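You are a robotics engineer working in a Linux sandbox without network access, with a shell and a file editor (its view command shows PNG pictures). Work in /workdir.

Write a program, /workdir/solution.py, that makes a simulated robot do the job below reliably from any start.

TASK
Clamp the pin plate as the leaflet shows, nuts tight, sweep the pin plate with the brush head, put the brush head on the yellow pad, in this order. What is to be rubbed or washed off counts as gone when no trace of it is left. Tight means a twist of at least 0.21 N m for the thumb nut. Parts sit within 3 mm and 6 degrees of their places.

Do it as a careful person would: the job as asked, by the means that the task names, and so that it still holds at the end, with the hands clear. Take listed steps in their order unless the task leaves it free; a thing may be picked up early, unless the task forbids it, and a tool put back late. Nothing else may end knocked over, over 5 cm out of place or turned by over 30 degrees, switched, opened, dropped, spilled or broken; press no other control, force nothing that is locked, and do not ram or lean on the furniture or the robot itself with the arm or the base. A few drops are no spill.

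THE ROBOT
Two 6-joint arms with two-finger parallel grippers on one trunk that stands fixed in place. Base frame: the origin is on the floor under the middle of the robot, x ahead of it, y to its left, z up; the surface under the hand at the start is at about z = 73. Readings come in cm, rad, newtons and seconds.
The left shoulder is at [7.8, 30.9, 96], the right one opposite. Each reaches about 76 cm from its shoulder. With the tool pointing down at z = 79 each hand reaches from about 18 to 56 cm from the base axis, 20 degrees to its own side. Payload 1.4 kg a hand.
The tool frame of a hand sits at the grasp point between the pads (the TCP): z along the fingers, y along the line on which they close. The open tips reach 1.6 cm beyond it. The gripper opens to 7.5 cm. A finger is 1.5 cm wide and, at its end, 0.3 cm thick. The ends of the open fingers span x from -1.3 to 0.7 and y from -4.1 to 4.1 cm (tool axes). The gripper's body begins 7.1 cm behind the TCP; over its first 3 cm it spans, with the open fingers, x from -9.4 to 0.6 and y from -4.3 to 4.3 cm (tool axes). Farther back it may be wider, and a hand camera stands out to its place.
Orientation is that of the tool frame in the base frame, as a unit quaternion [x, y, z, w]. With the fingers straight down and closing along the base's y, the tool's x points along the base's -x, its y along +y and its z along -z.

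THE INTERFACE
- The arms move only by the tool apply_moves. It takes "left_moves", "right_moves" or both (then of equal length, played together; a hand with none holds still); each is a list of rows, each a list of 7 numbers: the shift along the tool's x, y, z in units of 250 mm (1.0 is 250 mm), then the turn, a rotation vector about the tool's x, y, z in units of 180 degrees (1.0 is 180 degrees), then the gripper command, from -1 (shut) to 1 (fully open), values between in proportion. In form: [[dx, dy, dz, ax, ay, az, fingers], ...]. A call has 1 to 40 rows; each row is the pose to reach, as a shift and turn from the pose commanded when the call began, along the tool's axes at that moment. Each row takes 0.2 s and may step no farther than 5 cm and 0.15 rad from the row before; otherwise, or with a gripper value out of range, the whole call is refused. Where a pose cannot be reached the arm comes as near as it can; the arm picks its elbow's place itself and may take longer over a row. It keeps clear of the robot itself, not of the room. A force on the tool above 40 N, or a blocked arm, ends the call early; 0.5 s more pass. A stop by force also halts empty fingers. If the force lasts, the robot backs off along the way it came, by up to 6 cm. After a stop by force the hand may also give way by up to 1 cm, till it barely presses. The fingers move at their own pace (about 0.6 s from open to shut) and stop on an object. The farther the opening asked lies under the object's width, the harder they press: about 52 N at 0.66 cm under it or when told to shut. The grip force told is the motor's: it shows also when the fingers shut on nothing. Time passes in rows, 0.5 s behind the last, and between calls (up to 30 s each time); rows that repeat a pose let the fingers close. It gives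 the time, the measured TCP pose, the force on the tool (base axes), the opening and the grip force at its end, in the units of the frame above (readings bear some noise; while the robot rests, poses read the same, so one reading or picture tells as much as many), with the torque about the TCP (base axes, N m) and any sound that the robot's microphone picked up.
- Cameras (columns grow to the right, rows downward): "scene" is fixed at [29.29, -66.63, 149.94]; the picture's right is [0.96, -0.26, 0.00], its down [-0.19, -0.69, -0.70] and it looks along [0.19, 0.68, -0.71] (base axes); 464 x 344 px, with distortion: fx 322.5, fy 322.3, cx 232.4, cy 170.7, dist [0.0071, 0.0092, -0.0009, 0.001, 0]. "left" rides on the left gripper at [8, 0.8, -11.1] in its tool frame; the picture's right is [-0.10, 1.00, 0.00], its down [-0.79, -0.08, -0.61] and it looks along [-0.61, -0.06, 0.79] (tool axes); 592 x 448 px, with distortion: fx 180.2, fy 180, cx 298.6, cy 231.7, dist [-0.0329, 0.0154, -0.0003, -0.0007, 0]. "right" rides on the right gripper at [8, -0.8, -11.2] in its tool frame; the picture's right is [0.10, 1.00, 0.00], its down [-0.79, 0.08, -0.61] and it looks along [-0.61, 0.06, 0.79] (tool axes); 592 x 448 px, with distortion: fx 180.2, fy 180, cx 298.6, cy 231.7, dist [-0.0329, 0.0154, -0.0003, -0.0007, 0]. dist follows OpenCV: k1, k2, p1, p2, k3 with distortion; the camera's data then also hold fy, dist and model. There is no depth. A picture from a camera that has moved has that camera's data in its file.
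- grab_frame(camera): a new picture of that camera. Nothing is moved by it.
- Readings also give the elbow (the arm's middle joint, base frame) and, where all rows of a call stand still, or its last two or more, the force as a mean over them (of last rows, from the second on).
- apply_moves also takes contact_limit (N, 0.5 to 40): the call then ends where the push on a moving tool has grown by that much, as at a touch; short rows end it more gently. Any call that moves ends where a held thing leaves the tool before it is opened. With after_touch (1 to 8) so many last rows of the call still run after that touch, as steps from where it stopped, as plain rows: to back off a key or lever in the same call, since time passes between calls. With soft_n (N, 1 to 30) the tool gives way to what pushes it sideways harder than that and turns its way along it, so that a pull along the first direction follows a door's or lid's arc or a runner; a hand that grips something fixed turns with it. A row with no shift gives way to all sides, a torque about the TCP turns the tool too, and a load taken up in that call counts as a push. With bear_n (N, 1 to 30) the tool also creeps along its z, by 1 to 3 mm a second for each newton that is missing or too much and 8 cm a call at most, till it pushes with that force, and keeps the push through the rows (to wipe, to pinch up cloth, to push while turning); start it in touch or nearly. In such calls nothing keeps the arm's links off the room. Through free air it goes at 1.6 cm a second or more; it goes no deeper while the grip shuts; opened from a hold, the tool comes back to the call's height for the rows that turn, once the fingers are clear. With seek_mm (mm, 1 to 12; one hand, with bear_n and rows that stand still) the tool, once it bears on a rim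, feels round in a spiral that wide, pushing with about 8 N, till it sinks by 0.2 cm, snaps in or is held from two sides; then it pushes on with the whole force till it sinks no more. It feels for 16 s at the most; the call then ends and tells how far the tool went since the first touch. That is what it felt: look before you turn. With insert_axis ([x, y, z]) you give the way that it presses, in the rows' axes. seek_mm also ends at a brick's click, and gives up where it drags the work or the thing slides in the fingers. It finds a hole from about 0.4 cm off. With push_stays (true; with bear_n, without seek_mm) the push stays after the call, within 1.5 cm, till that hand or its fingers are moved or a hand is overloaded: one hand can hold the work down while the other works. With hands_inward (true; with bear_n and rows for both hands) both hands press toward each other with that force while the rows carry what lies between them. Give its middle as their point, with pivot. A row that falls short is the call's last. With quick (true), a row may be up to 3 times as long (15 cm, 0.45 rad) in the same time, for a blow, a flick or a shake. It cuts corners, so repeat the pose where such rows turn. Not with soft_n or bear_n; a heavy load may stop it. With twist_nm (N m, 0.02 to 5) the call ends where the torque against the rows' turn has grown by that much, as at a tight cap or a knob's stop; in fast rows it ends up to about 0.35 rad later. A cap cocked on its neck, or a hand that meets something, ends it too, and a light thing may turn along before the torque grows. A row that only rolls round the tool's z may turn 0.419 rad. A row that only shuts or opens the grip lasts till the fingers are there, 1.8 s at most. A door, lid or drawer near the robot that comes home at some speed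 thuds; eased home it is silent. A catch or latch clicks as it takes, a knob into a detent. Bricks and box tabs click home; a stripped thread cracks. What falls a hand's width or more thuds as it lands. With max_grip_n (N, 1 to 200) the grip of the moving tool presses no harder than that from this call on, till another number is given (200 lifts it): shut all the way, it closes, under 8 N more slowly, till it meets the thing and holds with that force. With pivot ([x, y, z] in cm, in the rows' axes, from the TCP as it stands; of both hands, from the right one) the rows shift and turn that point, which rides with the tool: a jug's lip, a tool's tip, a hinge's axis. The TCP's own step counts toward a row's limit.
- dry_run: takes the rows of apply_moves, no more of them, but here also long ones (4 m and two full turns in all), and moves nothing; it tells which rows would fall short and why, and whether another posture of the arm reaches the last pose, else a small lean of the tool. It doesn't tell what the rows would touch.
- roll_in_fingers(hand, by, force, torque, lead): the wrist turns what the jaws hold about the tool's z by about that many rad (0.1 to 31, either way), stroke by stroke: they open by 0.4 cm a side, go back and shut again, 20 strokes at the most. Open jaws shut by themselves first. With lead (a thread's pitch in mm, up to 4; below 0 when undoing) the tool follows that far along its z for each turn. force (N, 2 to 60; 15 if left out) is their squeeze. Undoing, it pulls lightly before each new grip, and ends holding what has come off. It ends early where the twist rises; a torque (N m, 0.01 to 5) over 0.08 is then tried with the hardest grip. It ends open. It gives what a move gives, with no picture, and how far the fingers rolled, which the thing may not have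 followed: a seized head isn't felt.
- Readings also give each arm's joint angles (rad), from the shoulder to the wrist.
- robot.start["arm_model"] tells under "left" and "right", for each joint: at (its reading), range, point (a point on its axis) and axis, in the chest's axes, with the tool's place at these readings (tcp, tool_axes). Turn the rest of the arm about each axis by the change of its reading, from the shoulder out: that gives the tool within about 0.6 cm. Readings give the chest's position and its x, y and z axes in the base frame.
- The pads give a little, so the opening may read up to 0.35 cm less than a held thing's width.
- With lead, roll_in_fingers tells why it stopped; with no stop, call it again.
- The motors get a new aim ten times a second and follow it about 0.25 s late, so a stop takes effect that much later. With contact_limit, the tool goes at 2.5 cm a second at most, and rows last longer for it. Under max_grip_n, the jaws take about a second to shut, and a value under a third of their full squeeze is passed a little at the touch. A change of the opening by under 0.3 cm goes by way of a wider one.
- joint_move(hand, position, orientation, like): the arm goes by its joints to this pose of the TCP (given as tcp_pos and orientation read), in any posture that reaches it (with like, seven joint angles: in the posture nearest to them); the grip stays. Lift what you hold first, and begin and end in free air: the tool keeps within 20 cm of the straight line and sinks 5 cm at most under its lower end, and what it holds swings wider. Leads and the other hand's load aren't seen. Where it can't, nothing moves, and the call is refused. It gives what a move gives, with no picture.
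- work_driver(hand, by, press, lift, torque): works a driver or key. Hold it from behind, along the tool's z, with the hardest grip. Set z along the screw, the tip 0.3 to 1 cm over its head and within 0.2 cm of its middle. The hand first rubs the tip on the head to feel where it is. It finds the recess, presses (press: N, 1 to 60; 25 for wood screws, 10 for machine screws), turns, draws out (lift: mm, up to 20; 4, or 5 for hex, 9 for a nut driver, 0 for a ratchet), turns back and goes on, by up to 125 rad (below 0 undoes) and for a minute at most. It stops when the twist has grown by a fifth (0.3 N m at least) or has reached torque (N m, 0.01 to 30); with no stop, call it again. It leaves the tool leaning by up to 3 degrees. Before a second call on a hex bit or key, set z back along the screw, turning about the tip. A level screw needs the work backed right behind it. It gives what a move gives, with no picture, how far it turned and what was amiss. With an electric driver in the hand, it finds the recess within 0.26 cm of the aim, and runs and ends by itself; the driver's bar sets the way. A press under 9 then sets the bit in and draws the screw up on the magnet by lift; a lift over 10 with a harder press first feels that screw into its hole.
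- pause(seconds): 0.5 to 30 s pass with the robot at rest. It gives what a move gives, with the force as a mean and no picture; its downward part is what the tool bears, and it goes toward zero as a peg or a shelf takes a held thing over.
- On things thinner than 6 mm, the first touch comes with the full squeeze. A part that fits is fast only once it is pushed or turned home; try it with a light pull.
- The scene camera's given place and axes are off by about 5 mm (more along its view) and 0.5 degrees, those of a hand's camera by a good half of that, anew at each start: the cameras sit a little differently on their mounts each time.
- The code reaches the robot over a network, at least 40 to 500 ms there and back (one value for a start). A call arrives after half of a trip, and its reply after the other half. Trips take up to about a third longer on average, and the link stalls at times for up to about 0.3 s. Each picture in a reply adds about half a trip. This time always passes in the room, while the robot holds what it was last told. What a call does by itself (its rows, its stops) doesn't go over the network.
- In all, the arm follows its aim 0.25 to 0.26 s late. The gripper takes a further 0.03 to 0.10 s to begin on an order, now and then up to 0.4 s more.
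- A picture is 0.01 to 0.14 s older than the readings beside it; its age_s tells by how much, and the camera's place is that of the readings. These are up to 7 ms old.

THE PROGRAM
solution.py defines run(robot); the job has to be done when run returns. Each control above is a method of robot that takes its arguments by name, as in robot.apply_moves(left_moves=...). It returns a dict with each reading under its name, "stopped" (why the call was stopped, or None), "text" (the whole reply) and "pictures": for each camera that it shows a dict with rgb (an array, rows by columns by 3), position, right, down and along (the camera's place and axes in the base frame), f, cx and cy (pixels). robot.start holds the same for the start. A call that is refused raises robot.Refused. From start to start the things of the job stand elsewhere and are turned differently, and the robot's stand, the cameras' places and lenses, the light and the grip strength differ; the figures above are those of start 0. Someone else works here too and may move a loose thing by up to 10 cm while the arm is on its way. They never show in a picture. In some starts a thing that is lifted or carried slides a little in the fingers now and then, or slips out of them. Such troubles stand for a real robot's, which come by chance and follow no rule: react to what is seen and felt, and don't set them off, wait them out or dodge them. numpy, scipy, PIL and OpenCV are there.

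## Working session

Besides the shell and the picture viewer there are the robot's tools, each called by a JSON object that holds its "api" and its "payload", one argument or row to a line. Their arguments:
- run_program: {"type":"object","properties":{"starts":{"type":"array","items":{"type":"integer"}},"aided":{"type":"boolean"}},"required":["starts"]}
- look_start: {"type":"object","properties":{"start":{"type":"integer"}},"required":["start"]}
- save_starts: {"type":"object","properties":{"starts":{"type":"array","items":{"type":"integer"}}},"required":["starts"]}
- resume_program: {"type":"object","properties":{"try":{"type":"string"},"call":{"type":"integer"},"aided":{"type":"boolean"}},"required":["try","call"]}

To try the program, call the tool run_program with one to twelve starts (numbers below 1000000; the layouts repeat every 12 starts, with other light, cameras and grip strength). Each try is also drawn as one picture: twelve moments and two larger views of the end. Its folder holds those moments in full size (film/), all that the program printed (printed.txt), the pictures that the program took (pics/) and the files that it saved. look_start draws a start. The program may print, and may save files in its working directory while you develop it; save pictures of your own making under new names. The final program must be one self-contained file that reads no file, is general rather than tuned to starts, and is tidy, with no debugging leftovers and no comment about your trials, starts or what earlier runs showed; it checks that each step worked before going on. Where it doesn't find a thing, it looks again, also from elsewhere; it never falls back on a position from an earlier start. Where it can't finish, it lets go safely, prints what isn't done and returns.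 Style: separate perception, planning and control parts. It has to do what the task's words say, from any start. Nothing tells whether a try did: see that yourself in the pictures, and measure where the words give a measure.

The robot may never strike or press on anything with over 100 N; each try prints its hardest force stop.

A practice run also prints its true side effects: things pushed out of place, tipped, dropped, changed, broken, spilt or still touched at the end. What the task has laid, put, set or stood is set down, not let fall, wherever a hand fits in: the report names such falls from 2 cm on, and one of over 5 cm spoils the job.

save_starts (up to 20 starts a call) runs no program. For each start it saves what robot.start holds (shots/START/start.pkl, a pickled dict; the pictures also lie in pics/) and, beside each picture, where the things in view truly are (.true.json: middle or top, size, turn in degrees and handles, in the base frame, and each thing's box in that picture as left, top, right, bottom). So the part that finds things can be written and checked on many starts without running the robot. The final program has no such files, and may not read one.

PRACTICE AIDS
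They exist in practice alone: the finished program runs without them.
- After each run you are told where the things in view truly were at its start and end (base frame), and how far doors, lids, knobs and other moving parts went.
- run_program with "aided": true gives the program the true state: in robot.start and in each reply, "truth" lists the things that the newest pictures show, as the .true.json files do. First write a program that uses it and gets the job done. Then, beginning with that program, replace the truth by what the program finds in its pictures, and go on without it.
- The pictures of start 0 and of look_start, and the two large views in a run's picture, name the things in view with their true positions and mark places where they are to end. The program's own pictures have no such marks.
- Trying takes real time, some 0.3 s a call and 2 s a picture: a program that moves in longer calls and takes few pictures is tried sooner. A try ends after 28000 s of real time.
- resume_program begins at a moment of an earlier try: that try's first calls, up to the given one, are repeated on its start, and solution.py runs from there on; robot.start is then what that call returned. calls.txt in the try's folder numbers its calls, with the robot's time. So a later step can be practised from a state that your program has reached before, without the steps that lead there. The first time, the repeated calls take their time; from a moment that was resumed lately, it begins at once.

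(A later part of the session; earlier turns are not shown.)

```bash
cd /workdir/dev; cat src/27_parts.py src/28_relief.py src/30_kinematics.py
```

```text
def cone(low, high, lower, upper=None):
    return np.vstack([ring(lower, low), ring(upper or lower, high)])


def turned(*segments):
    """Convex pieces of a round part from (low, high, radius[, upper radius]), centred on its length."""
    return [cone(*segment) - UP * segments[-1][1] / 2 for segment in segments]


def slab(long, wide, thick):
    return [corners((-long / 2, long / 2), (-wide / 2, wide / 2), (-thick / 2, thick / 2))]


def inside(piece, points):
    planes = ConvexHull(piece).equations
    return (points @ planes[:, :3].T + planes[:, 3]).max(-1) < 0


@dataclass(eq=False)
class Kind:
    """A sort of part. Its frame lies in its middle, with z up as it is fitted and x along a slab.

    tints gives each piece its colour. reversible is true where it may be fitted upside down.
    """
    name: str
    count: int
    tints: list
    pieces: list
    round: bool = True
    reversible: bool = False
    mass: float = 0.03

    def __post_init__(self):
        self.tints = self.tints * (len(self.pieces) // len(self.tints))
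        self.vertices = np.vstack(self.pieces)
        self.half = self.vertices.max(0)
        self.radius = length(self.vertices).max()
        self.rim = np.vstack([(piece[:, None] + piece)[np.triu_indices(8)] / 2 if len(piece) == 8 else piece[::2]
                              for piece in self.pieces] + [self.half * UP, -self.half * UP])
        self.filling = {}
        cloud = (qmc.Halton(3, scramble=False).random(6000) * 2 - 1) * self.half
        for tint in dict.fromkeys(self.tints):
            within = np.any([inside(piece, cloud) for piece, own in zip(self.pieces, self.tints) if own == tint], 0)
            self.filling[tint] = cloud[within][:100]

    def solid(self, pose):
        return [place(pose, piece) for piece in self.pieces]


STEM = 1.25
PEG = ((0, 0.25, 0.2, 0.37), (0.25, STEM, 0.37))
BUTTON = Kind("rest button", 2, ["black"], turned(*PEG, (STEM, 2.4, 0.68)))
PIN = Kind("locating pin", 2, ["brass"], turned(*PEG, (STEM, 2.4, 0.68), (2.4, 3.07, 0.38), (3.07, 3.6, 0.38, 0.15)))
STOP = Kind("stop pin", 2, ["red"], turned(*PEG, (STEM, 3.52, 0.92), (3.52, 3.9, 0.92, 0.73)))
POST = Kind("heel post", 2, ["black"], turned((0, 0.27, 0.31, 0.48), (0.27, STEM, 0.48), (STEM, 4.2, 1.07),
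                                              (4.2, 4.7, 0.39), (4.7, 5.0, 0.39, 0.21)))
SLEEVE = Kind("buffer sleeve", 2, ["green"], turned((0, 2.6, 0.88)), reversible=True)
PLATE = Kind("pin plate", 1, ["slate"], slab(16.0, 5.6, 1.8), round=False, mass=0.4)
STRAP = Kind("strap clamp", 2, ["blue"], slab(7.8, 2.3, 1.2), round=False, reversible=True)
WASHER = Kind("thick washer", 2, ["bright"], turned((0, 0.5, 1.12)), reversible=True)
NUT = Kind("thumb nut", 2, ["brass"], turned((0, 0.9, 0.92), (0.9, 1.6, 1.43)))
BRUSH = Kind("brush head", 1, ["grey", "grey", "collar", "orange", "orange"],
             [corners((-3.1, 3.1), (-1.42, 1.42), (-4.5, 0.0)), cone(0.7, 4.5, 1.35), cone(0.0, 0.7, 1.45),
              corners((-3.5, -3.1), (-1.8, 1.8), (-3.78, 0.25)), corners((3.1, 3.5), (-1.8, 1.8), (-3.78, 0.25))],
             round=False, mass=0.1)
KINDS = [BRUSH, PLATE, STRAP, STOP, SLEEVE, POST, NUT, PIN, BUTTON, WASHER]
SOCKETS = {POST: POST_RACK_HOLES + HEEL_HOLES, **dict.fromkeys((BUTTON, PIN, STOP), RACK_HOLES + BUTTON_HOLES + PIN_HOLES + STOP_HOLES)}
STRAP_STUD_HOLE, STRAP_HEEL_HOLE = (-0.6, 0.0), (2.6, 0.0)


@dataclass(eq=False)
class Part:
    kind: Kind
    pose: np.ndarray
    fitted: bool = False

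    @property
    def solid(self):
        return self.kind.solid(self.pose)


class Relief:
    """The height of the topmost surface at each place of the bench."""

    CELL = 0.125
    LOW, HIGH = np.array([-32.0, -70.0]), np.array([48.0, 70.0])
    PLACES = np.stack(np.meshgrid(np.arange(LOW[0], HIGH[0], CELL), np.arange(LOW[1], HIGH[1], CELL), indexing="ij"), -1)

    def __init__(self, heights):
        self.heights = heights.astype(np.float32)

    @classmethod
    def cells(cls, points):
        index = np.rint((points[..., :2] - cls.LOW) / cls.CELL).astype(int)
        return tuple(np.clip(index[..., k], 0, cls.PLACES.shape[k] - 1) for k in (0, 1))

    def at(self, points):
        return self.heights[self.cells(np.asarray(points))]

    def covered_with(self, pieces):
        relief = Relief(self.heights)
        for piece in pieces:
            window = tuple(slice(cells.min(), cells.max() + 1) for cells in self.cells(piece))
            planes = ConvexHull(piece).equations
            rise = np.where(np.abs(planes[:, 2]) < 1e-6, 1e-6, planes[:, 2])
            limits = -(self.PLACES[window] @ planes[:, :2].T + planes[:, 3]) / rise
            top, bottom = limits[..., rise > 0].min(-1), limits[..., rise < 0].max(-1)
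            relief.heights[window] = np.maximum(relief.heights[window], np.where(top > bottom, top, -np.inf))
        return relief

    def widened(self, margin):
        width = 2 * int(round(margin / self.CELL)) + 1
        return Relief(cv2.dilate(self.heights, cv2.getStructuringElement(cv2.MORPH_ELLIPSE, (width, width))))

    def gap(self, poses, points):
        """How high above the relief the points of a body stay, at each of its poses."""
        placed = place(poses, points)
        return (placed[..., 2] - self.at(placed)).min(-1)


PATCH_MAP = patch_at(Relief.PLACES)
FLOOR = Relief(np.array([MAT_TOP if patch is MAT else patch.top for patch in PATCHES])[PATCH_MAP]).covered_with(
    [cone(0, STAND_TOP, STAND_RADIUS) + (*xy, 0) for xy in WASHER_STANDS])
STUD_SOLIDS = [cone(BASE_TOP, STUD_TOP, STUD_RADIUS) + (*xy, 0) for xy in STUDS]


# --------------------------------------------------------------------------------------
# The arm's geometry: both arms in one convention, in the robot's base frame.
# --------------------------------------------------------------------------------------

SIDES = ("left", "right")
ARM_FOOT = {"left": (6.0, 30.0, 96.0), "right": (6.0, -30.0, 96.0)}
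ARM_LINKS = [("z", (0, 0, 0)), ("y", (2.0, 0, 0)), ("y", (0, 0, 26.4)), ("y", (-6.0, 0, 24.5)),
             ("x", (0, 0, 7.4)), ("z", (0, 0, 0))]
WRIST_TO_TCP = np.array([4.4, 0.0, 16.63])
JOINT_LOW = np.array([-2.5, -1.53, 0.04, -1.53, -1.53, -2.05])
JOINT_HIGH = np.array([2.5, 2.05, 3.05, 1.53, 1.53, 2.05])


def joint_frames(side, joints):
    """The frames of the six joints, followed by that of the tool."""
    frames = [shift(*ARM_FOOT[side])]
    for k, (axis, offset) in enumerate(ARM_LINKS):
        frames.append(frames[-1] @ shift(*offset) @ turn(axis, joints[..., k]))
    return frames[1:] + [frames[-1] @ shift(*WRIST_TO_TCP)]


def joints_for(side, tool):
    """Joint angles for tool poses, and by how much (rad) they stay inside the joints' ranges."""
    wrist = tool[..., :3, 3] - tool[..., :3, :3] @ WRIST_TO_TCP - ARM_FOOT[side]
    heading = np.arctan2(wrist[..., 1], wrist[..., 0])
    local = turn("z", -heading) @ tool
    pitch = np.arctan2(local[..., 0, 2], local[..., 2, 2]) % (2 * np.pi)
    yaw = -np.arcsin(np.clip(local[..., 1, 2], -1, 1))
    roll = np.arctan2(local[..., 1, 0], local[..., 1, 1])
    (out, _, _), (_, _, upper), (back, _, ahead), (_, _, short) = (link[1] for link in ARM_LINKS[1:5])
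    fore = np.hypot(back, ahead)
    u = length(wrist[..., :2]) - out - short * np.sin(pitch)
    v = wrist[..., 2] - short * np.cos(pitch)
    cosine = (u * u + v * v - upper ** 2 - fore ** 2) / (2 * upper * fore)
    bend = np.arccos(np.clip(cosine, -1, 1))
    shoulder = np.arctan2(u, v) - np.arctan2(fore * np.sin(bend), upper + fore * np.cos(bend))
    elbow = bend + np.arctan2(-back, ahead)
    joints = np.stack([heading, shoulder, elbow, pitch - shoulder - elbow, yaw, roll], -1)
    slack = np.minimum(joints - JOINT_LOW, JOINT_HIGH - joints).min(-1)
    return joints, np.minimum(slack, np.where(cosine < 1, bend - 0.2, 0.8 - cosine))


def joint_axes(frames):
    """Directions of the joints' axes and points on them."""
    axes = [frame[:3, "xyz".index(link[0])] for frame, link in zip(frames, ARM_LINKS)]
    return np.array(axes), np.array([frame[:3, 3] for frame in frames[:6]])


def gravity_torques(frames, load):
    """Torques (N m) that the arm's weight and a load (kg) at the TCP put on the joints."""
    axes, points = joint_axes(frames)
    masses = [(1.3, (points[1] + points[2]) / 2, 2), (1.2, (points[2] + points[3]) / 2, 3),
              (0.4, points[4], 4), (0.9, place(frames[6], (-4.4, 0, -10)), 6),
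              (load, frames[6][:3, 3], 6)]
    torques = np.zeros(6)
    for mass, centre, carriers in masses:
        levers = (np.cross(UP, centre - points) * axes).sum(1) / 100
        torques[:carriers] += 9.81 * mass * levers[:carriers]
    return torques
```

```bash
cd /workdir/dev; cat src/40_view.py src/42_outline.py
```

```text
# --------------------------------------------------------------------------------------
# Perception: pictures, edges, and where the camera is on the bench.
# --------------------------------------------------------------------------------------

EDGE_NOISE = 0.5


class View:
    """One picture, with its lens and the camera's pose."""

    def __init__(self, picture, pose=None):
        self.image = cv2.GaussianBlur(np.asarray(picture["rgb"], np.float32), (0, 0), 0.5)
        self.size = np.array(self.image.shape[1::-1])
        self.focal = np.array([picture["f"], picture.get("fy", picture["f"])])
        self.centre = np.array([picture["cx"], picture["cy"]])
        self.lens = picture.get("dist", (0.0,) * 5)
        axes = np.array([picture["right"], picture["down"], picture["along"]], float).T
        self.pose = make_pose(picture["position"], axes) if pose is None else pose
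        self.covered = np.zeros(self.image.shape[:2], np.uint8)

    @property
    def eye(self):
        return self.pose[:3, 3]

    def colours(self):
        return Colours(self)

    def project(self, points):
        """Pixels of points; those behind the camera land far outside the picture."""
        local = (points - self.eye) @ self.pose[:3, :3]
        flat = local[..., :2] / np.maximum(local[..., 2:], 0.05)
        flat /= np.maximum(length(flat)[..., None] / 6, 1)
        x, y = flat[..., 0], flat[..., 1]
        k1, k2, p1, p2, _ = self.lens
        r2 = np.minimum(x * x + y * y, 6.0)
        gain = 1 + k1 * r2 + k2 * r2 * r2
        bent = [x * gain + 2 * p1 * x * y + p2 * (r2 + 2 * x * x),
                y * gain + 2 * p2 * x * y + p1 * (r2 + 2 * y * y)]
        return np.stack(bent, -1) * self.focal + self.centre

    def sample(self, image, pixels, mode=cv2.INTER_LINEAR):
        flat = np.asarray(pixels, np.float32).reshape(-1, 2)
        padded = np.zeros(((len(flat) // 1024 + 1) * 1024, 2), np.float32)
        padded[:len(flat)] = flat
        values = cv2.remap(image, padded.reshape(-1, 1024, 2), None, mode, borderMode=cv2.BORDER_REPLICATE)
        return values.reshape(len(padded), -1)[:len(flat)].reshape(np.shape(pixels)[:-1] + image.shape[2:])

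    def mask(self, pieces, margin):
        """The pixels that convex pieces cover, widened by a margin."""
        mask = np.zeros(self.image.shape[:2], np.uint8)
        for piece in pieces:
            if ((piece - self.eye) @ self.pose[:3, 2]).max() > 0.5:
                hull = cv2.convexHull(self.project(piece).astype(np.float32))
                cv2.fillConvexPoly(mask, np.round(hull * 8).astype(np.int32), 1, shift=3)
        return cv2.dilate(mask, np.ones((2 * margin + 1,) * 2, np.uint8))

    def shows(self, points, covered):
        """Which points lie in the picture, outside a mask, and not behind the base or a rack."""
        pixels = self.project(points)
        seen = ((pixels > 2) & (pixels < self.size - 3)).all(-1)
        seen &= self.sample(covered, pixels, cv2.INTER_NEAREST) == 0
        toward = self.eye - points + 1e-9
        for block in BLOCKS:
            low = (np.r_[np.subtract(block.centre, block.half) + 0.05, 0] - points) / toward
            high = (np.r_[np.add(block.centre, block.half) - 0.05, block.top - 0.05] - points) / toward
            enter, leave = np.minimum(low, high).max(-1), np.maximum(low, high).min(-1)
            seen &= (enter > leave) | (leave < 0) | (enter > 1)
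        return seen

    def gradients(self, points, normals):
        """How far each point's pixel moves along its normal for each cm that the point moves."""
        moved = self.project(points[:, None] + 0.001 * np.eye(3)) - self.project(points)[:, None]
        return (moved * normals[:, None]).sum(-1) / 0.001


@dataclass
class Edges:
    """Model points, each matched with an edge in a view."""
    view: View
    points: np.ndarray
    normals: np.ndarray
    pixels: np.ndarray
    sought: int

    def misses(self, points):
        return ((self.pixels - self.view.project(points)) * self.normals).sum(1)

    def equations(self, points, origin, width):
        """Robust normal equations for a step (shift, turn about origin) of the points."""
        misses = self.misses(points)
        slopes = self.view.gradients(points, self.normals)
        slopes = np.c_[slopes, np.cross(points - origin, slopes)]
        weights = 1 / (1 + (misses / width) ** 2) ** 2 / max(EDGE_NOISE, width / 2) ** 2
        return slopes.T @ (slopes * weights[:, None]), slopes.T @ (weights * misses)


def find_edges(view, image, points, normals, mix, reach, least):
    """Looks along each normal for the steepest fall of image * mix, which is 1 across a full edge."""
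    pixels = view.project(points)
    steps = np.arange(-reach - 1, reach + 1.1, 0.5)
    across = normals[:, ::-1] * (1, -1)
    grid = (pixels[:, None, None] + steps[:, None, None] * normals[:, None, None]
            + np.array([-0.8, 0.0, 0.8])[:, None] * across[:, None, None])
    values = view.sample(image, grid, cv2.INTER_CUBIC).reshape(grid.shape[:3] + (mix.shape[1],))
    profile = (values.mean(2) * mix[:, None]).sum(2)
    fall, steps = profile[:, :-2] - profile[:, 2:], steps[1:-1]
    best = np.argmax(fall[:, 1:-1] * np.exp(-0.5 * (steps[1:-1] / reach) ** 2), 1) + 1
    before, peak, after = (fall[np.arange(len(fall)), best + k] for k in (-1, 0, 1))
    offset = steps[best] + 0.25 * np.clip((before - after) / np.minimum(before - 2 * peak + after, -1e-6), -1, 1)
    found = (peak > least) & (peak >= before) & (peak >= after)
    return Edges(view, points[found], normals[found], (pixels + offset[:, None] * normals)[found], len(points))


def colour_mix(inside, outside):
    """Channel weights that tell two colours apart, relying more on hue than on brightness."""
    level = (inside + outside) / 2 + 10.0
    contrast = (inside - outside) / level
    mix = contrast - 0.7 * contrast.mean(-1, keepdims=True)
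    return mix / level / ((mix * contrast).sum(-1, keepdims=True) + 1e-3)


def image_normals(view, points, tangents):
    along = unit(view.project(points + 0.01 * tangents) - view.project(points))
    return along[:, ::-1] * (-1, 1)


def match_bench(view, reach):
    points, outward, inside, outside, walled = BENCH_EDGES
    wall_seen = walled & (((view.eye - points) * outward).sum(1) > 0)
    outside = np.where(wall_seen[:, None], COLOURS["shade"], outside)
    use = view.shows(points, view.covered)
    if reach > 4:
        use &= inside.sum(1) != sum(COLOURS["hole"])
    normals = image_normals(view, points[use], np.cross(UP, outward[use]))
    return find_edges(view, view.image, points[use], normals, colour_mix(inside[use], outside[use]), reach, 0.08)


def track_bench(view, expected, spread, reaches):
    """Moves the view's pose till the bench's edges fit. Returns the share that fit and their information."""
    prior = np.linalg.inv(spread)
    for reach in reaches:
        edges = match_bench(view, reach)
        for width in 0.6 * reach / np.array([1.0, 1.5, 2.0]):
            information, pull = edges.equations(edges.points, view.eye, max(width, 0.5))
            step = np.linalg.solve(information + prior, prior @ step_between(view.pose, expected) - pull)
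            view.pose = nudged(view.pose, step)
    fitting = (np.abs(edges.misses(edges.points)) < 1).sum()
    return fitting / max(edges.sought, 100), information


def locate_bench(views):
    """The bench frame in the robot's frame, from the blue and yellow hues of views placed in the latter."""
    def hue(colour):
        return np.clip(np.log((colour[..., 2] + 8.0) / (colour[..., 0] + 8.0)), -0.9, 0.7).astype(np.float32)

    def grid(xs, ys):
        return np.stack(np.meshgrid(np.arange(*xs, 0.5), np.arange(*ys, 0.5), indexing="ij"), -1)

    cells = grid((10, 90), (-80, 80))
    cells = np.dstack([cells, np.full(cells.shape[:2], TABLE_HEIGHT + MAT_TOP)])
    hues = np.array([hue(np.array(COLOURS[patch.colour])) for patch in PATCHES])
    best = (-np.inf, None)
    overheads = []
    for view in views:
        pixels = view.project(cells)
        seen = ((pixels > 0) & (pixels < view.size - 1)).all(-1) & (view.sample(view.covered, pixels) == 0)
        seen_hue = hue(view.sample(view.image, pixels))
        overheads.append((seen_hue - np.mean(seen_hue[seen])) * seen)
    overhead = np.sum(overheads, 0).astype(np.float32)
    for yaw in np.radians(np.arange(-30, 31, 2)):
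        model = hues[patch_at(grid((-22, 22), (-48, 48)) @ turn("z", yaw)[:2, :2])]
        _, score, _, (column, row) = cv2.minMaxLoc(cv2.matchTemplate(overhead, model, cv2.TM_CCOEFF_NORMED))
        if score > best[0]:
            best = (score, shift(*(cells[row, column, :2] + (22, 48)), TABLE_HEIGHT) @ turn("z", yaw))
    return best[1]


class ArmModel:
    """A Kalman filter for where an arm truly is on the bench, given what its motors read.

    It holds the base's place, the joints' zero errors, their sag under load, what is left over
    near the last posture seen, and the camera's place on its mount.
    """

    BASE, ZERO, SAG, NEAR, MOUNT = (slice(6 * k, 6 * k + 6) for k in range(5))
    NEAR_SPREAD = np.radians([0.06, 0.06, 0.08, 0.12, 0.15, 0.15])

    def __init__(self, side, bench):
        self.side, self.base, self.load = side, inverse(bench), 0.0
        self.anchor, self.calibrations = np.zeros(6), 0
        self.state = np.zeros(30)
        self.state[self.SAG] = np.radians([0, 0.04, 0.15, 0.6, 1.7, 0])
        self.spread = np.diag(np.r_[1.5, 1.5, 0.7, 0.015, 0.015, 0.03, [0.03] * 6,
                                    np.radians([0.01, 0.1, 0.2, 0.5, 0.8, 0.01]), self.NEAR_SPREAD,
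                                    [0.16] * 3, [0.005] * 3] ** 2)
        along = np.r_[CAMERA_MOUNT[side][:3, 2], 0, 0, 0]
        self.spread[self.MOUNT, self.MOUNT] += 0.35 ** 2 * np.outer(along, along)

    def nearness(self, joints):
        return np.exp(-0.5 * np.sum((joints - self.anchor) ** 2) / 0.45 ** 2)

    def frames(self, reading):
        """The true joint and tool frames on the bench for a reading of the tool's pose."""
        joints = joints_for(self.side, reading)[0]
        torques = gravity_torques(joint_frames(self.side, joints), self.load)
        joints = (joints + self.state[self.ZERO] + self.state[self.SAG] * torques
                  + self.state[self.NEAR] * self.nearness(joints))
        return [self.placed_base() @ frame for frame in joint_frames(self.side, joints)], torques

    def placed_base(self):
        foot = shift(*ARM_FOOT[self.side])
        return nudged(self.base @ foot, self.state[self.BASE]) @ inverse(foot)

    def tool(self, reading):
        return self.frames(reading)[0][6]

    def mount(self):
        return nudged(CAMERA_MOUNT[self.side], self.state[self.MOUNT])

    def rough_map(self, reading):
        """A rigid map from the bench frame to readings that is exact at one reading."""
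        return reading @ inverse(self.tool(reading))

    def reading_for(self, tool):
        reading = inverse(self.placed_base()) @ tool
        for _ in range(3):
            reading = self.rough_map(reading) @ tool
        return reading

    def expect(self, reading):
        """The camera's pose at a reading, its covariance, and its slopes by the state."""
        joints = joints_for(self.side, reading)[0]
        kept = np.ones(30)
        kept[self.NEAR] = self.nearness(joints)
        self.anchor, self.state = joints, self.state * kept
        self.spread *= np.outer(kept, kept)
        self.spread[self.NEAR, self.NEAR] += np.diag((1.1 - kept[self.NEAR] ** 2) * self.NEAR_SPREAD ** 2)
        frames, torques = self.frames(reading)
        camera = frames[6] @ self.mount()
        axes, points = joint_axes(frames)
        by_joint = np.r_[np.cross(axes, camera[:3, 3] - points).T, axes.T]
        by_base = np.eye(6)
        by_base[:3, 3:] = np.cross(np.eye(3), camera[:3, 3] - points[0]).T
        slopes = np.c_[by_base, by_joint, by_joint * torques, by_joint, np.kron(np.eye(2), frames[6][:3, :3])]
        return camera, slopes @ self.spread @ slopes.T, slopes

    def learn(self, slopes, step, information):
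        """Takes in a fitted step of a quantity with these slopes, and the information behind the fit."""
        spread = slopes @ self.spread @ slopes.T
        gain = self.spread @ slopes.T
        self.state = self.state + gain @ np.linalg.solve(spread, step)
        self.spread = self.spread - gain @ information @ np.linalg.solve(np.eye(6) + spread @ information, gain.T)
        self.spread = (self.spread + self.spread.T) / 2

    def calibrate(self, view, opening):
        """Learns where the camera sits on its mount from the outline of the empty fingers."""
        expected = view.pose = self.mount()
        prior = np.linalg.inv(self.spread[self.MOUNT, self.MOUNT])
        light = np.log(view.image.sum(2) + 20)
        for reach in (12, 4, 3, 2, 1.5, 1.5):
            points, normals = silhouette(view, finger_pieces(opening, FINGER_OUTLINE), 2.0)
            points, normals = points[points[:, 2] > -4.5], normals[points[:, 2] > -4.5]
            pixels = view.project(points)
            if reach > 4:
                shifts = np.array(list(itertools.product(range(-reach, reach + 1), repeat=2)))
                rise = (view.sample(light, pixels + shifts[:, None] + 1.5 * normals)
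                        - view.sample(light, pixels + shifts[:, None] - 1.5 * normals))
                best = shifts[np.clip(rise, -0.5, 0.5).mean(1).argmax()]
                view.pose = view.pose @ shift(*(-best * length(view.eye) / view.focal))
                continue
            inside = np.median(view.sample(view.image, pixels - 4 * normals), 0).sum()
            outside = view.sample(view.image, pixels + (reach + 1) * normals).sum(1)
            clear = outside > 1.6 * inside
            mix = np.ones(3) / (inside - outside[clear, None])
            edges = find_edges(view, view.image, points[clear], normals[clear], mix, reach, 0.12)
            for _ in range(2):
                information, pull = edges.equations(edges.points, view.eye, 0.4 * reach)
                pull = prior @ step_between(view.pose, expected) - pull
                view.pose = nudged(view.pose, np.linalg.solve(information + prior, pull))
        if (np.abs(edges.misses(edges.points)) < 0.6).sum() > 0.5 * len(points):
            self.learn(np.eye(30)[self.MOUNT], step_between(expected, view.pose), information)
            self.calibrations += 1

    def register(self, view, reading):
        """Gives the view its true pose and learns from it. Tells whether the bench was recognised."""
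        expected, spread, slopes = self.expect(reading)
        doubt = 2.5 * view.focal[0] * np.sqrt(np.trace(spread[:3, :3]) / 20 ** 2 + np.trace(spread[3:, 3:]))
        tries = [(np.zeros(6), min(doubt, 20))] + [(np.zeros(6), 20)]
        tries += [(np.r_[0, 0, 0, 0.06 * sign * axis], 14) for axis in np.eye(3) for sign in (-1, 1)]
        best = (0.0, expected, None)
        for start, reach in tries:
            view.pose = nudged(expected, start)
            reaches = [r for r in (20, 14, 9, 6) if r <= reach] + [4, 2.5, 1.5]
            share, information = track_bench(view, expected, spread, reaches)
            best = max(best, (share, view.pose, information), key=lambda entry: entry[0])
            if best[0] > 0.6:
                break
        view.share = best[0]
        if best[0] < 0.4:
            view.pose = expected
            return False
        view.pose = best[1]
        self.learn(slopes, step_between(expected, view.pose), best[2])
        return True


def silhouette(view, pieces, spacing=1.5):
    """Points on the outline of a union of convex pieces, and its outward normals in the picture."""
    hulls, points, normals, owners = [], [], [], []
    for k, piece in enumerate(pieces):
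        pixels = view.project(piece)
        order = cv2.convexHull(pixels.astype(np.float32), returnPoints=False)[:, 0]
        following = np.roll(order, -1)
        sides = pixels[following] - pixels[order]
        outward = unit(sides[:, ::-1] * (1, -1))
        hulls.append((outward, (outward * pixels[order]).sum(1)))
        ends = np.r_[0, np.cumsum(length(sides))]
        count = int(np.clip(ends[-1] / spacing, 8, 150))
        walked = np.interp((np.arange(count) + 0.5) * ends[-1] / count, ends, np.arange(len(ends)))
        side = np.minimum(walked.astype(int), len(order) - 1)
        share = (walked - side)[:, None]
        points.append(piece[order[side]] * (1 - share) + piece[following[side]] * share)
        normals.append(outward[side])
        owners.append(np.full(count, k))
    points, normals, owners = np.vstack(points), np.vstack(normals), np.concatenate(owners)
    probes = view.project(points) + 1.0 * normals
    free = np.ones(len(points), bool)
    for k, (outward, limits) in enumerate(hulls):
        free &= (owners == k) | ((probes @ outward.T - limits).max(1) > 0)
    return points[free], normals[free]


def match_outline(view, points, normals, reach, depth=2.0):
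    """Edges near an outline, between the colours that the picture has on its two sides."""
    pixels = view.project(points)
    inside = view.sample(view.image, pixels - depth * normals)
    outside = view.sample(view.image, pixels + (reach + 1) * normals)
    clear = length((inside - outside) / (inside + outside + 20)) > 0.08
    mix = colour_mix(inside[clear], outside[clear])
    return find_edges(view, view.image, points[clear], normals[clear], mix, reach, 0.15)


def match_tint(view, kind, points, normals, reach):
    """Edges near an outline at which the evidence for a part's tints ends."""
    evidence = functools.reduce(np.maximum, [view.colours.evidence(tint) for tint in kind.filling])
    return find_edges(view, evidence, points, normals, np.full((len(points), 1), 0.5), reach, 0.12)


def fit_outline(kind, expected, spread, sights, reaches=(2, 1.5, 1), by_tint=False):
    """The pose at which a part's outline fits views, each given with the mask of what hides the part."""
    pose, prior = expected, np.linalg.inv(spread)
    for reach in reaches:
        matches = []
        for view, covered in sights:
            points, normals = silhouette(view, kind.solid(pose))
            seen = view.shows(points, covered)
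            if by_tint:
                matches.append(match_tint(view, kind, points[seen], normals[seen], reach))
            else:
                matches.append(match_outline(view, points[seen], normals[seen], reach, 1.5))
        matched_at = inverse(pose)
        for _ in range(2):
            information, pull = prior, prior @ step_between(pose, expected)
            for edges in matches:
                equations = edges.equations(place(pose @ matched_at, edges.points), pose[:3, 3], 0.5 * reach)
                information, pull = information + equations[0], pull + equations[1]
            pose = nudged(pose, np.linalg.solve(information, pull))
    return pose


def outline_agreement(kind, pose, sights):
    """The share of a part's outline that runs along edges of the pictures."""
    total, weight = 0.0, 1.0
    for view, covered in sights:
        points, normals = silhouette(view, kind.solid(pose), 1.0)
        seen = view.shows(points, covered)
        edges = match_outline(view, points[seen], normals[seen], 1.5, 1.5)
        total, weight = total + np.exp(-2 * edges.misses(edges.points) ** 2).sum(), weight + seen.sum()
    return total / weight
```

```bash
cd /workdir/dev; cat src/44_colour.py src/46_detect.py
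```

```text
# --------------------------------------------------------------------------------------
# Perception: colours, and what speaks for a part at each pixel.
# --------------------------------------------------------------------------------------

# Middle and spread of each tint as log(red / green), log(blue / green) and log brightness.
TINTS = {
    "mat": ((-0.29, 0.07, 4.48), (0.045, 0.03, 0.2)), "wood": ((0.14, -0.31, 4.74), (0.04, 0.05, 0.2)),
    "sheet": ((-0.41, -0.22, 4.42), (0.05, 0.05, 0.2)), "pad": ((0.12, -1.1, 4.72), (0.035, 0.17, 0.13)),
    "steel": ((-0.04, -0.02, 4.78), (0.03, 0.03, 0.22)), "white": ((-0.02, -0.06, 5.14), (0.03, 0.03, 0.17)),
    "hole": ((-0.03, -0.04, 3.9), (0.06, 0.06, 0.5)), "ring": ((0.12, -0.6, 4.4), (0.08, 0.25, 0.45)),
    "grey": ((-0.04, -0.03, 4.35), (0.06, 0.06, 0.65)), "black": ((-0.04, -0.03, 3.5), (0.1, 0.1, 0.4)),
    "slate": ((-0.06, -0.09, 4.1), (0.06, 0.05, 0.5)), "bright": ((-0.04, -0.02, 5.1), (0.035, 0.035, 0.38)),
    "brass": ((0.17, -0.75, 4.3), (0.09, 0.22, 0.42)), "orange": ((0.34, -0.8, 4.25), (0.06, 0.22, 0.34)),
    "red": ((0.92, -0.1, 3.9), (0.22, 0.12, 0.38)), "green": ((-0.77, -0.52, 3.85), (0.13, 0.1, 0.4)),
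    "collar": ((0.32, -0.7, 4.3), (0.06, 0.22, 0.34)),
    "blue": ((-0.38, 0.52, 4.3), (0.09, 0.09, 0.42)), "sheen": ((-0.04, -0.02, 4.25), (0.06, 0.06, 0.27)),
}
PART_TINTS = ("grey", "black", "brass", "orange", "red", "green", "blue")
MAT_RGB = (62.0, 86.0, 93.0)


@functools.lru_cache
def pixel_rays(size, focal, centre, lens):
    """The direction of each pixel in the camera's axes."""
    pixels = np.stack(np.meshgrid(*map(np.arange, size)), -1).astype(np.float32)
    matrix = np.array([[focal[0], 0, centre[0]], [0, focal[1], centre[1]], [0, 0, 1]])
    flat = cv2.undistortPointsIter(pixels.reshape(-1, 1, 2), matrix, np.array(lens), None, None, (1, 25, 0))
    return unit(np.dstack([flat.reshape(pixels.shape), np.ones(size[::-1])]))


def bare_bench(view):
    """For each pixel, the number of the tint that the bare bench shows there, and its distance."""
    rays = pixel_rays(*map(tuple, (view.size, view.focal, view.centre, view.lens))) @ view.pose[:3, :3].T
    fall = np.maximum(-rays[..., 2], 1e-3)
    grey = list(TINTS).index("grey")
    tints = np.array([list(TINTS).index(patch.colour) for patch in PATCHES])
    tops = np.array([patch.top for patch in PATCHES])
    expected, distance = np.full(fall.shape, grey), view.eye[2] / fall
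    for level in (0.0, MAT.top, 1.4, RACK_TOP, 2.7, 3.3, BASE_TOP):
        depth = (view.eye[2] - level) / fall
        points = view.eye + rays * depth[..., None]
        patch = PATCH_MAP[Relief.cells(points)]
        hit = tops[patch] > level - 0.01 if level else TABLE.covers(points)
        expected[hit] = np.where(tops[patch[hit]] < level + 0.11, tints[patch[hit]], grey)
        distance[hit] = depth[hit]
    return expected, distance.astype(np.float32)


def colour_features(rgb):
    logs = np.log(np.asarray(rgb, np.float32) + 12)
    return np.stack([logs[..., 0] - logs[..., 1], logs[..., 2] - logs[..., 1], logs.mean(-1)], -1)


def tint_rgb(tint):
    red, blue, light = TINTS[tint][0]
    return (np.exp(np.array([red, 0, blue]) + light - (red + blue) / 3) - 12).astype(np.float32)


class Colours:
    """A view's colours, balanced on the mat, set against what the bare bench would show."""

    def __init__(self, view):
        expected, self.depth = bare_bench(view)
        on_mat = (expected == list(TINTS).index("mat")) & (view.covered == 0) & (self.depth < 60)
        gain = MAT_RGB / np.median(view.image[on_mat], 0) if on_mat.sum() > 300 else np.ones(3)
        self.features = colour_features(view.image * gain)
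        bare = np.array([tint_rgb(tint) for tint in TINTS])[expected]
        self.bare = cv2.GaussianBlur(bare, (0, 0), 1.2)
        border = np.minimum(np.abs(self.bare - bare).max(2) / 3, 1)
        self.rest = 0.15 * np.mean([self.density(*TINTS[tint]) for tint in PART_TINTS], 0) + 0.01
        self.rest += border * self.density(colour_features(self.bare), (0.1, 0.16, 0.22))
        for number in np.unique(expected):
            self.rest += cv2.blur((expected == number).astype(np.float32), (3, 3)) * self.density(*list(TINTS.values())[number])
        self.known = {}

    def density(self, middle, spread):
        misses = self.features - np.float32(middle)
        base = 1 + (misses * misses) @ np.float32(0.2 / np.square(spread))
        return np.float32(0.07 / np.prod(spread)) / (base * base) ** 2

    def evidence(self, tint):
        """From -1 where a pixel surely is not of a part with this tint, to 1 where it surely is."""
        if tint not in self.known:
            middle, spread = TINTS[tint]
            density = self.density(middle, spread)
            for share, weight in ((0.78, 0.3), (0.55, 0.1)):
                blurred = colour_features(share * tint_rgb(tint) + (1 - share) * self.bare)
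                density += weight * self.density(blurred, np.maximum(np.multiply(spread, (0.8, 0.9, 0.55)), (0, 0.18, 0)))
            if tint == "black":
                density += 0.15 * self.density(*TINTS["sheen"])
            self.known[tint] = (density - self.rest) / (density + self.rest)
        return self.known[tint]


# --------------------------------------------------------------------------------------
# Perception: finding the parts.
# --------------------------------------------------------------------------------------

def resting_turns(kind):
    """The ways in which a part can lie on a level surface."""
    turns = [np.eye(4), turn("y" if kind.round else "x", np.pi / 2)]
    if kind in (BUTTON, STOP, NUT):
        turns.append(turn("y", np.pi))
    return np.array(turns)


def seated(kind, hole):
    """The pose of a peg whose stem is in a hole."""
    return shift(*hole, FLOOR.at(hole) - STEM + kind.half[2])


def doubt(across, height, tilt, heading):
    """The covariance of a pose from its standard deviations in bench axes."""
    return np.diag(np.square([across, across, height, tilt, tilt, heading]))


class Search:
    """Looks for parts in a set of views. Parts that are known hide what lies behind them."""

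    def __init__(self, views, support, clutter=None, known=()):
        self.views, self.support, self.clutter = views, support, clutter or support
        self.hidden = [view.covered.copy() for view in views]
        self.random = np.random.default_rng(0)
        for part in known:
            self.explain(part)

    def explain(self, part):
        self.clutter = self.clutter.covered_with(part.solid)
        for view, hidden in zip(self.views, self.hidden):
            hidden |= view.mask(part.solid, 1)

    def votes(self, points, tint):
        """The views' mean evidence that points lie inside something of a tint."""
        total, weight = np.zeros(points.shape[:-1]), np.full(points.shape[:-1], 0.15)
        for view, hidden in zip(self.views, self.hidden):
            pixels, distance = view.project(points), length(points - view.eye)
            layers = np.dstack([view.colours.evidence(tint), view.colours.depth, hidden])
            evidence, depth, covered = np.moveaxis(view.sample(layers, pixels), -1, 0)
            seen = ((pixels > 0) & (pixels < view.size - 1)).all(-1) & (covered < 0.5) & (distance < depth + 0.5)
            share = seen * np.minimum(1, (28 / distance) ** 2)
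            total, weight = total + share * evidence, weight + share
        return total / weight

    def spots(self, kind, allowed, count):
        """The places where most speaks for the part's tint."""
        places = Relief.PLACES[::3, ::3]
        use = allowed[::3, ::3]
        levels = np.arange(0.3, min(2 * kind.radius, 3.5), 0.7)
        points = np.c_[places[use], self.support.at(places[use])] + levels[:, None, None] * UP
        score = np.zeros(use.shape, np.float32)
        score[use] = np.maximum(self.votes(points, kind.tints[-1]) - 0.1, 0).sum(0) / len(levels)
        score = cv2.GaussianBlur(score, (0, 0), 1.2 * kind.half[1]) - 0.7 * cv2.GaussianBlur(score, (0, 0), 3 * kind.radius)
        spots = []
        while len(spots) < count and score.max() > 0.02:
            spots.append(places[np.unravel_index(score.argmax(), score.shape)])
            score[length(places - spots[-1]) < kind.radius] = 0
        return spots

    def uneven(self, spot, radius):
        """Whether there is anything near a spot that a part could lean on."""
        around = np.linspace(0.6, 1, 5)[:, None, None] * ring(radius, 0)[:, :2]
        return np.ptp(self.clutter.at(spot + around)) > 0.3

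    def rough_poses(self, kind, spot):
        """Unlike poses near a spot that fill the most votes, each with whether the part lies level."""
        cell, reach = max(0.2, kind.radius / 18), kind.radius + max(1.0, 0.7 * kind.radius)
        low = np.r_[spot - reach, self.support.at(spot) - 0.8]
        shape = np.ceil(np.array([2 * reach, 2 * reach, min(2 * kind.radius + 1.6, 11)]) / cell).astype(int)
        grid = low + cell * np.moveaxis(np.indices(shape), 0, -1)
        volumes = {tint: self.votes(grid, tint) for tint in kind.filling}

        def rated(poses):
            poses[..., 2, 3] -= self.support.gap(poses, kind.rim)
            score = 0
            for tint, points in kind.filling.items():
                index = np.clip(np.rint((place(poses, points) - low) / cell).astype(int), 0, shape - 1)
                score = score + volumes[tint][tuple(np.moveaxis(index, -1, 0))].mean(-1)
            return score / len(volumes)

        def climbed(poses, freedom):
            for scale in np.geomspace(1, 0.08, 18):
                steps = self.random.normal(size=(len(poses), 9, 5)) * scale * 0.35
                steps[:, 0] = 0
                trials = np.repeat(poses[:, None], 9, 1)
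                trials[..., :2, 3] += steps[..., :2] * kind.radius
                turns = Rotation.from_rotvec((steps[..., 2:] * freedom).reshape(-1, 3)).as_matrix()
                trials[..., :3, :3] = turns.reshape(-1, 9, 3, 3) @ trials[..., :3, :3]
                scores = rated(trials)
                poses = trials[np.arange(len(poses)), scores.argmax(1)]
            return poses, scores.max(1)

        def best_unlike(poses, scores, count):
            kept = []
            for k in np.argsort(-scores):
                if len(kept) < count and scores[k] > 0 and not any(alike(kind, poses[k], other) for other in kept):
                    kept.append(poses[k])
            return kept

        guesses = [(seated(kind, hole), True) for hole in SOCKETS.get(kind, ()) if length(spot - hole) < 1.5]
        seeds = []
        for rest in resting_turns(kind):
            upright = kind.round and abs(rest[2, 2]) > 0.5
            poses, scores = climbed(shift(*spot) @ turn("z", np.arange(4 if upright else 12) * np.pi / 6) @ rest, (0, 0, 1))
            guesses += [(pose, True) for pose in best_unlike(poses, scores, 1 if upright else 2)]
            seeds += list(poses)
        if guesses and self.uneven(spot, kind.radius + 1):
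            if not kind.round:
                seeds += list(guesses[0][0] @ turn("x", np.arange(24) * np.pi / 12))
            guesses += [(pose, False) for pose in best_unlike(*climbed(np.array(seeds), (1, 1, 1)), 2 if kind.round else 3)]
        return guesses

    def sights(self, kind, pose, count=6):
        """The nearest views that show most of a part, each with the mask of what hides it."""
        points = place(pose, kind.rim)
        sights = [(view, hidden) for view, hidden in zip(self.views, self.hidden) if view.shows(points, hidden).mean() > 0.45]
        return sorted(sights, key=lambda sight: length(sight[0].eye - pose[:3, 3]))[:count]

    def refined(self, kind, pose, level):
        """The pose fitted to the part's outline, first by its tint and then by the picture's edges."""
        sights = self.sights(kind, pose)
        across = 0.12 * max(2.5, kind.radius)
        spread = doubt(across, 0.01, 0.002, 0.3) if level else doubt(across, across / 3, 0.12, 0.3)
        pose = fit_outline(kind, pose, spread, sights, (5, 3), by_tint=True)
        gap = self.support.gap(pose, kind.rim)
        if level and abs(gap) < 1:
            pose = shift(z=-gap) @ pose
        return fit_outline(kind, pose, spread, sights, (2.5, 1.5, 1))

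    def rating(self, kind, pose):
        """How well the part's tints fill its outline and end there: 1 at best, 0 or less if it is not there."""
        total, weight = 0.0, 0.35
        for view, hidden in self.sights(kind, pose, 8):
            solid = kind.solid(pose)
            whole = view.mask(solid, 0)
            left, top, width, height = cv2.boundingRect(whole)
            window = np.s_[max(top - 6, 0):top + height + 6, max(left - 6, 0):left + width + 6]
            filled = np.full(whole[window].shape, -1.0)
            for piece, tint in zip(solid, kind.tints):
                filled = np.where(view.mask([piece], 0)[window], np.maximum(filled, view.colours.evidence(tint)[window]), filled)
            free = hidden[window] == 0
            distance = cv2.distanceTransform(1 - whole[window], cv2.DIST_L2, 3)
            within, around = free & (distance == 0), free & (distance > 1.5) & (distance < 5)
            if within.any() and around.any():
                spill = np.maximum(view.colours.evidence(kind.tints[-1])[window][around], 0).mean()
                share = min(1, (28 / length(view.eye - pose[:3, 3])) ** 2) * within.sum() / whole.sum()
                inward = np.minimum(cv2.distanceTransform(whole[window], cv2.DIST_L2, 3), 2.5) - 0.7
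                total, weight = total + share * (np.average(filled[within], weights=inward[within]) - spill), weight + share
        return total / weight

    def propped(self, kind, pose):
        """Whether something could hold up the raised side of a tilted part."""
        points = place(pose, kind.rim)
        around = points[:, None] + ring(0.35, 0, 8)
        gaps = points[:, 2] - self.clutter.at(around).max(1)
        lowest = np.average(points, 0, np.exp((points[:, 2].min() - points[:, 2]) / 0.03))
        raised = (points - pose[:3, 3]) @ unit((pose[:3, 3] - lowest) * (1, 1, 0)) > 0
        return gaps[raised].min() < 0.2

    def best_of(self, kind, guesses):
        """The best merit and pose that guesses lead to. A level pose is preferred."""
        def judged(pose, level):
            pose = self.refined(kind, pose, level)
            merit = self.rating(kind, pose) + outline_agreement(kind, pose, self.sights(kind, pose))
            if DEBUG: print('      ',kind.name,pose[:3,3],pose[:3,2],level,np.round([self.rating(kind,pose),merit-self.rating(kind,pose)],2),level or self.propped(kind,pose))
            return merit - (0 if level else 0.12 if self.propped(kind, pose) else 0.4), pose

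        best = max([judged(*guess) for guess in guesses], key=first, default=(-1, None))
        if best[0] > 0.2 and self.uneven(best[1][:2, 3], kind.radius + 0.5):
            return max(best, judged(best[1], False), key=first)
        return best

    def find(self, kind, count, region):
        """Finds up to so many parts of a kind in a region."""
        allowed = region & (Relief(self.clutter.heights - self.support.heights).widened(0.5).heights < 0.1)
        finds = [self.best_of(kind, self.rough_poses(kind, spot)) for spot in self.spots(kind, allowed, count + 3)]
        parts = []
        for merit, pose in sorted(finds, key=first, reverse=True):
            if len(parts) < count and merit > 0.6 and allowed[Relief.cells(pose[:3, 3])] and self.rating(kind, pose) > 0.15:
                parts.append(Part(kind, pose))
                parts[-1].rating = merit
                self.explain(parts[-1])
        return parts


DEBUG=False
def alike(kind, pose, other):
    """Whether two poses of a part look much the same."""
    cosines = (pose[:3, :3] * other[:3, :3]).sum(0)
    upright = abs(cosines[2]) if kind.reversible or kind is PLATE else cosines[2]
    return length(pose[:3, 3] - other[:3, 3]) < 0.3 * kind.radius and upright > 0.9 and (kind.round or abs(cosines[0]) > 0.9)


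def find_furnishings(views):
    """The leaflet and the tray as convex pieces, from the grey places of the table."""
    places = Relief.PLACES[::3, ::3]
    grey = Search(views, FLOOR).votes(np.dstack([places, FLOOR.at(places)]), "grey").astype(np.float32)
    offsets = np.moveaxis(np.indices((101, 141)), 0, -1) * 3 * Relief.CELL - np.array([50, 70]) * 3 * Relief.CELL
    best = (-np.inf, None)
    for yaw in np.radians(np.arange(-30, 31)):
        back, along = np.moveaxis(offsets @ turn("z", yaw)[:2, :2], -1, 0)
        footprint = (back > 0) & (back < 5) & (np.abs(along) < LEAFLET_WIDTH / 2)
        border = (back > -3) & (back < 5) & (np.abs(along) < LEAFLET_WIDTH / 2 + 3)
        score = cv2.filter2D(grey, -1, (2.0 * footprint - border).astype(np.float32)) * (places[..., 0] > 14)
        if score.max() > best[0]:
            best = (score.max(), shift(*places[np.unravel_index(score.argmax(), score.shape)]) @ turn("z", yaw))
    side = (-LEAFLET_WIDTH / 2 - 0.5, LEAFLET_WIDTH / 2 + 0.5)
    leaflet = place(best[1], np.vstack([corners((-0.3, 18), side, [0]), corners((12.5, 18), side, [27])]))
    beside = (grey > 0.5) & (places[..., 1] < -MAT.half[1]) & (np.abs(places[..., 0]) < 20)
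    tray = places[cv2.morphologyEx(beside.astype(np.uint8), cv2.MORPH_OPEN, np.ones((12, 12), np.uint8)) > 0]
    if not len(tray):
        return [leaflet]
    return [leaflet, corners(*zip(tray.min(0) - 0.3, tray.max(0) + 0.3), (0, TRAY_TOP))]
```

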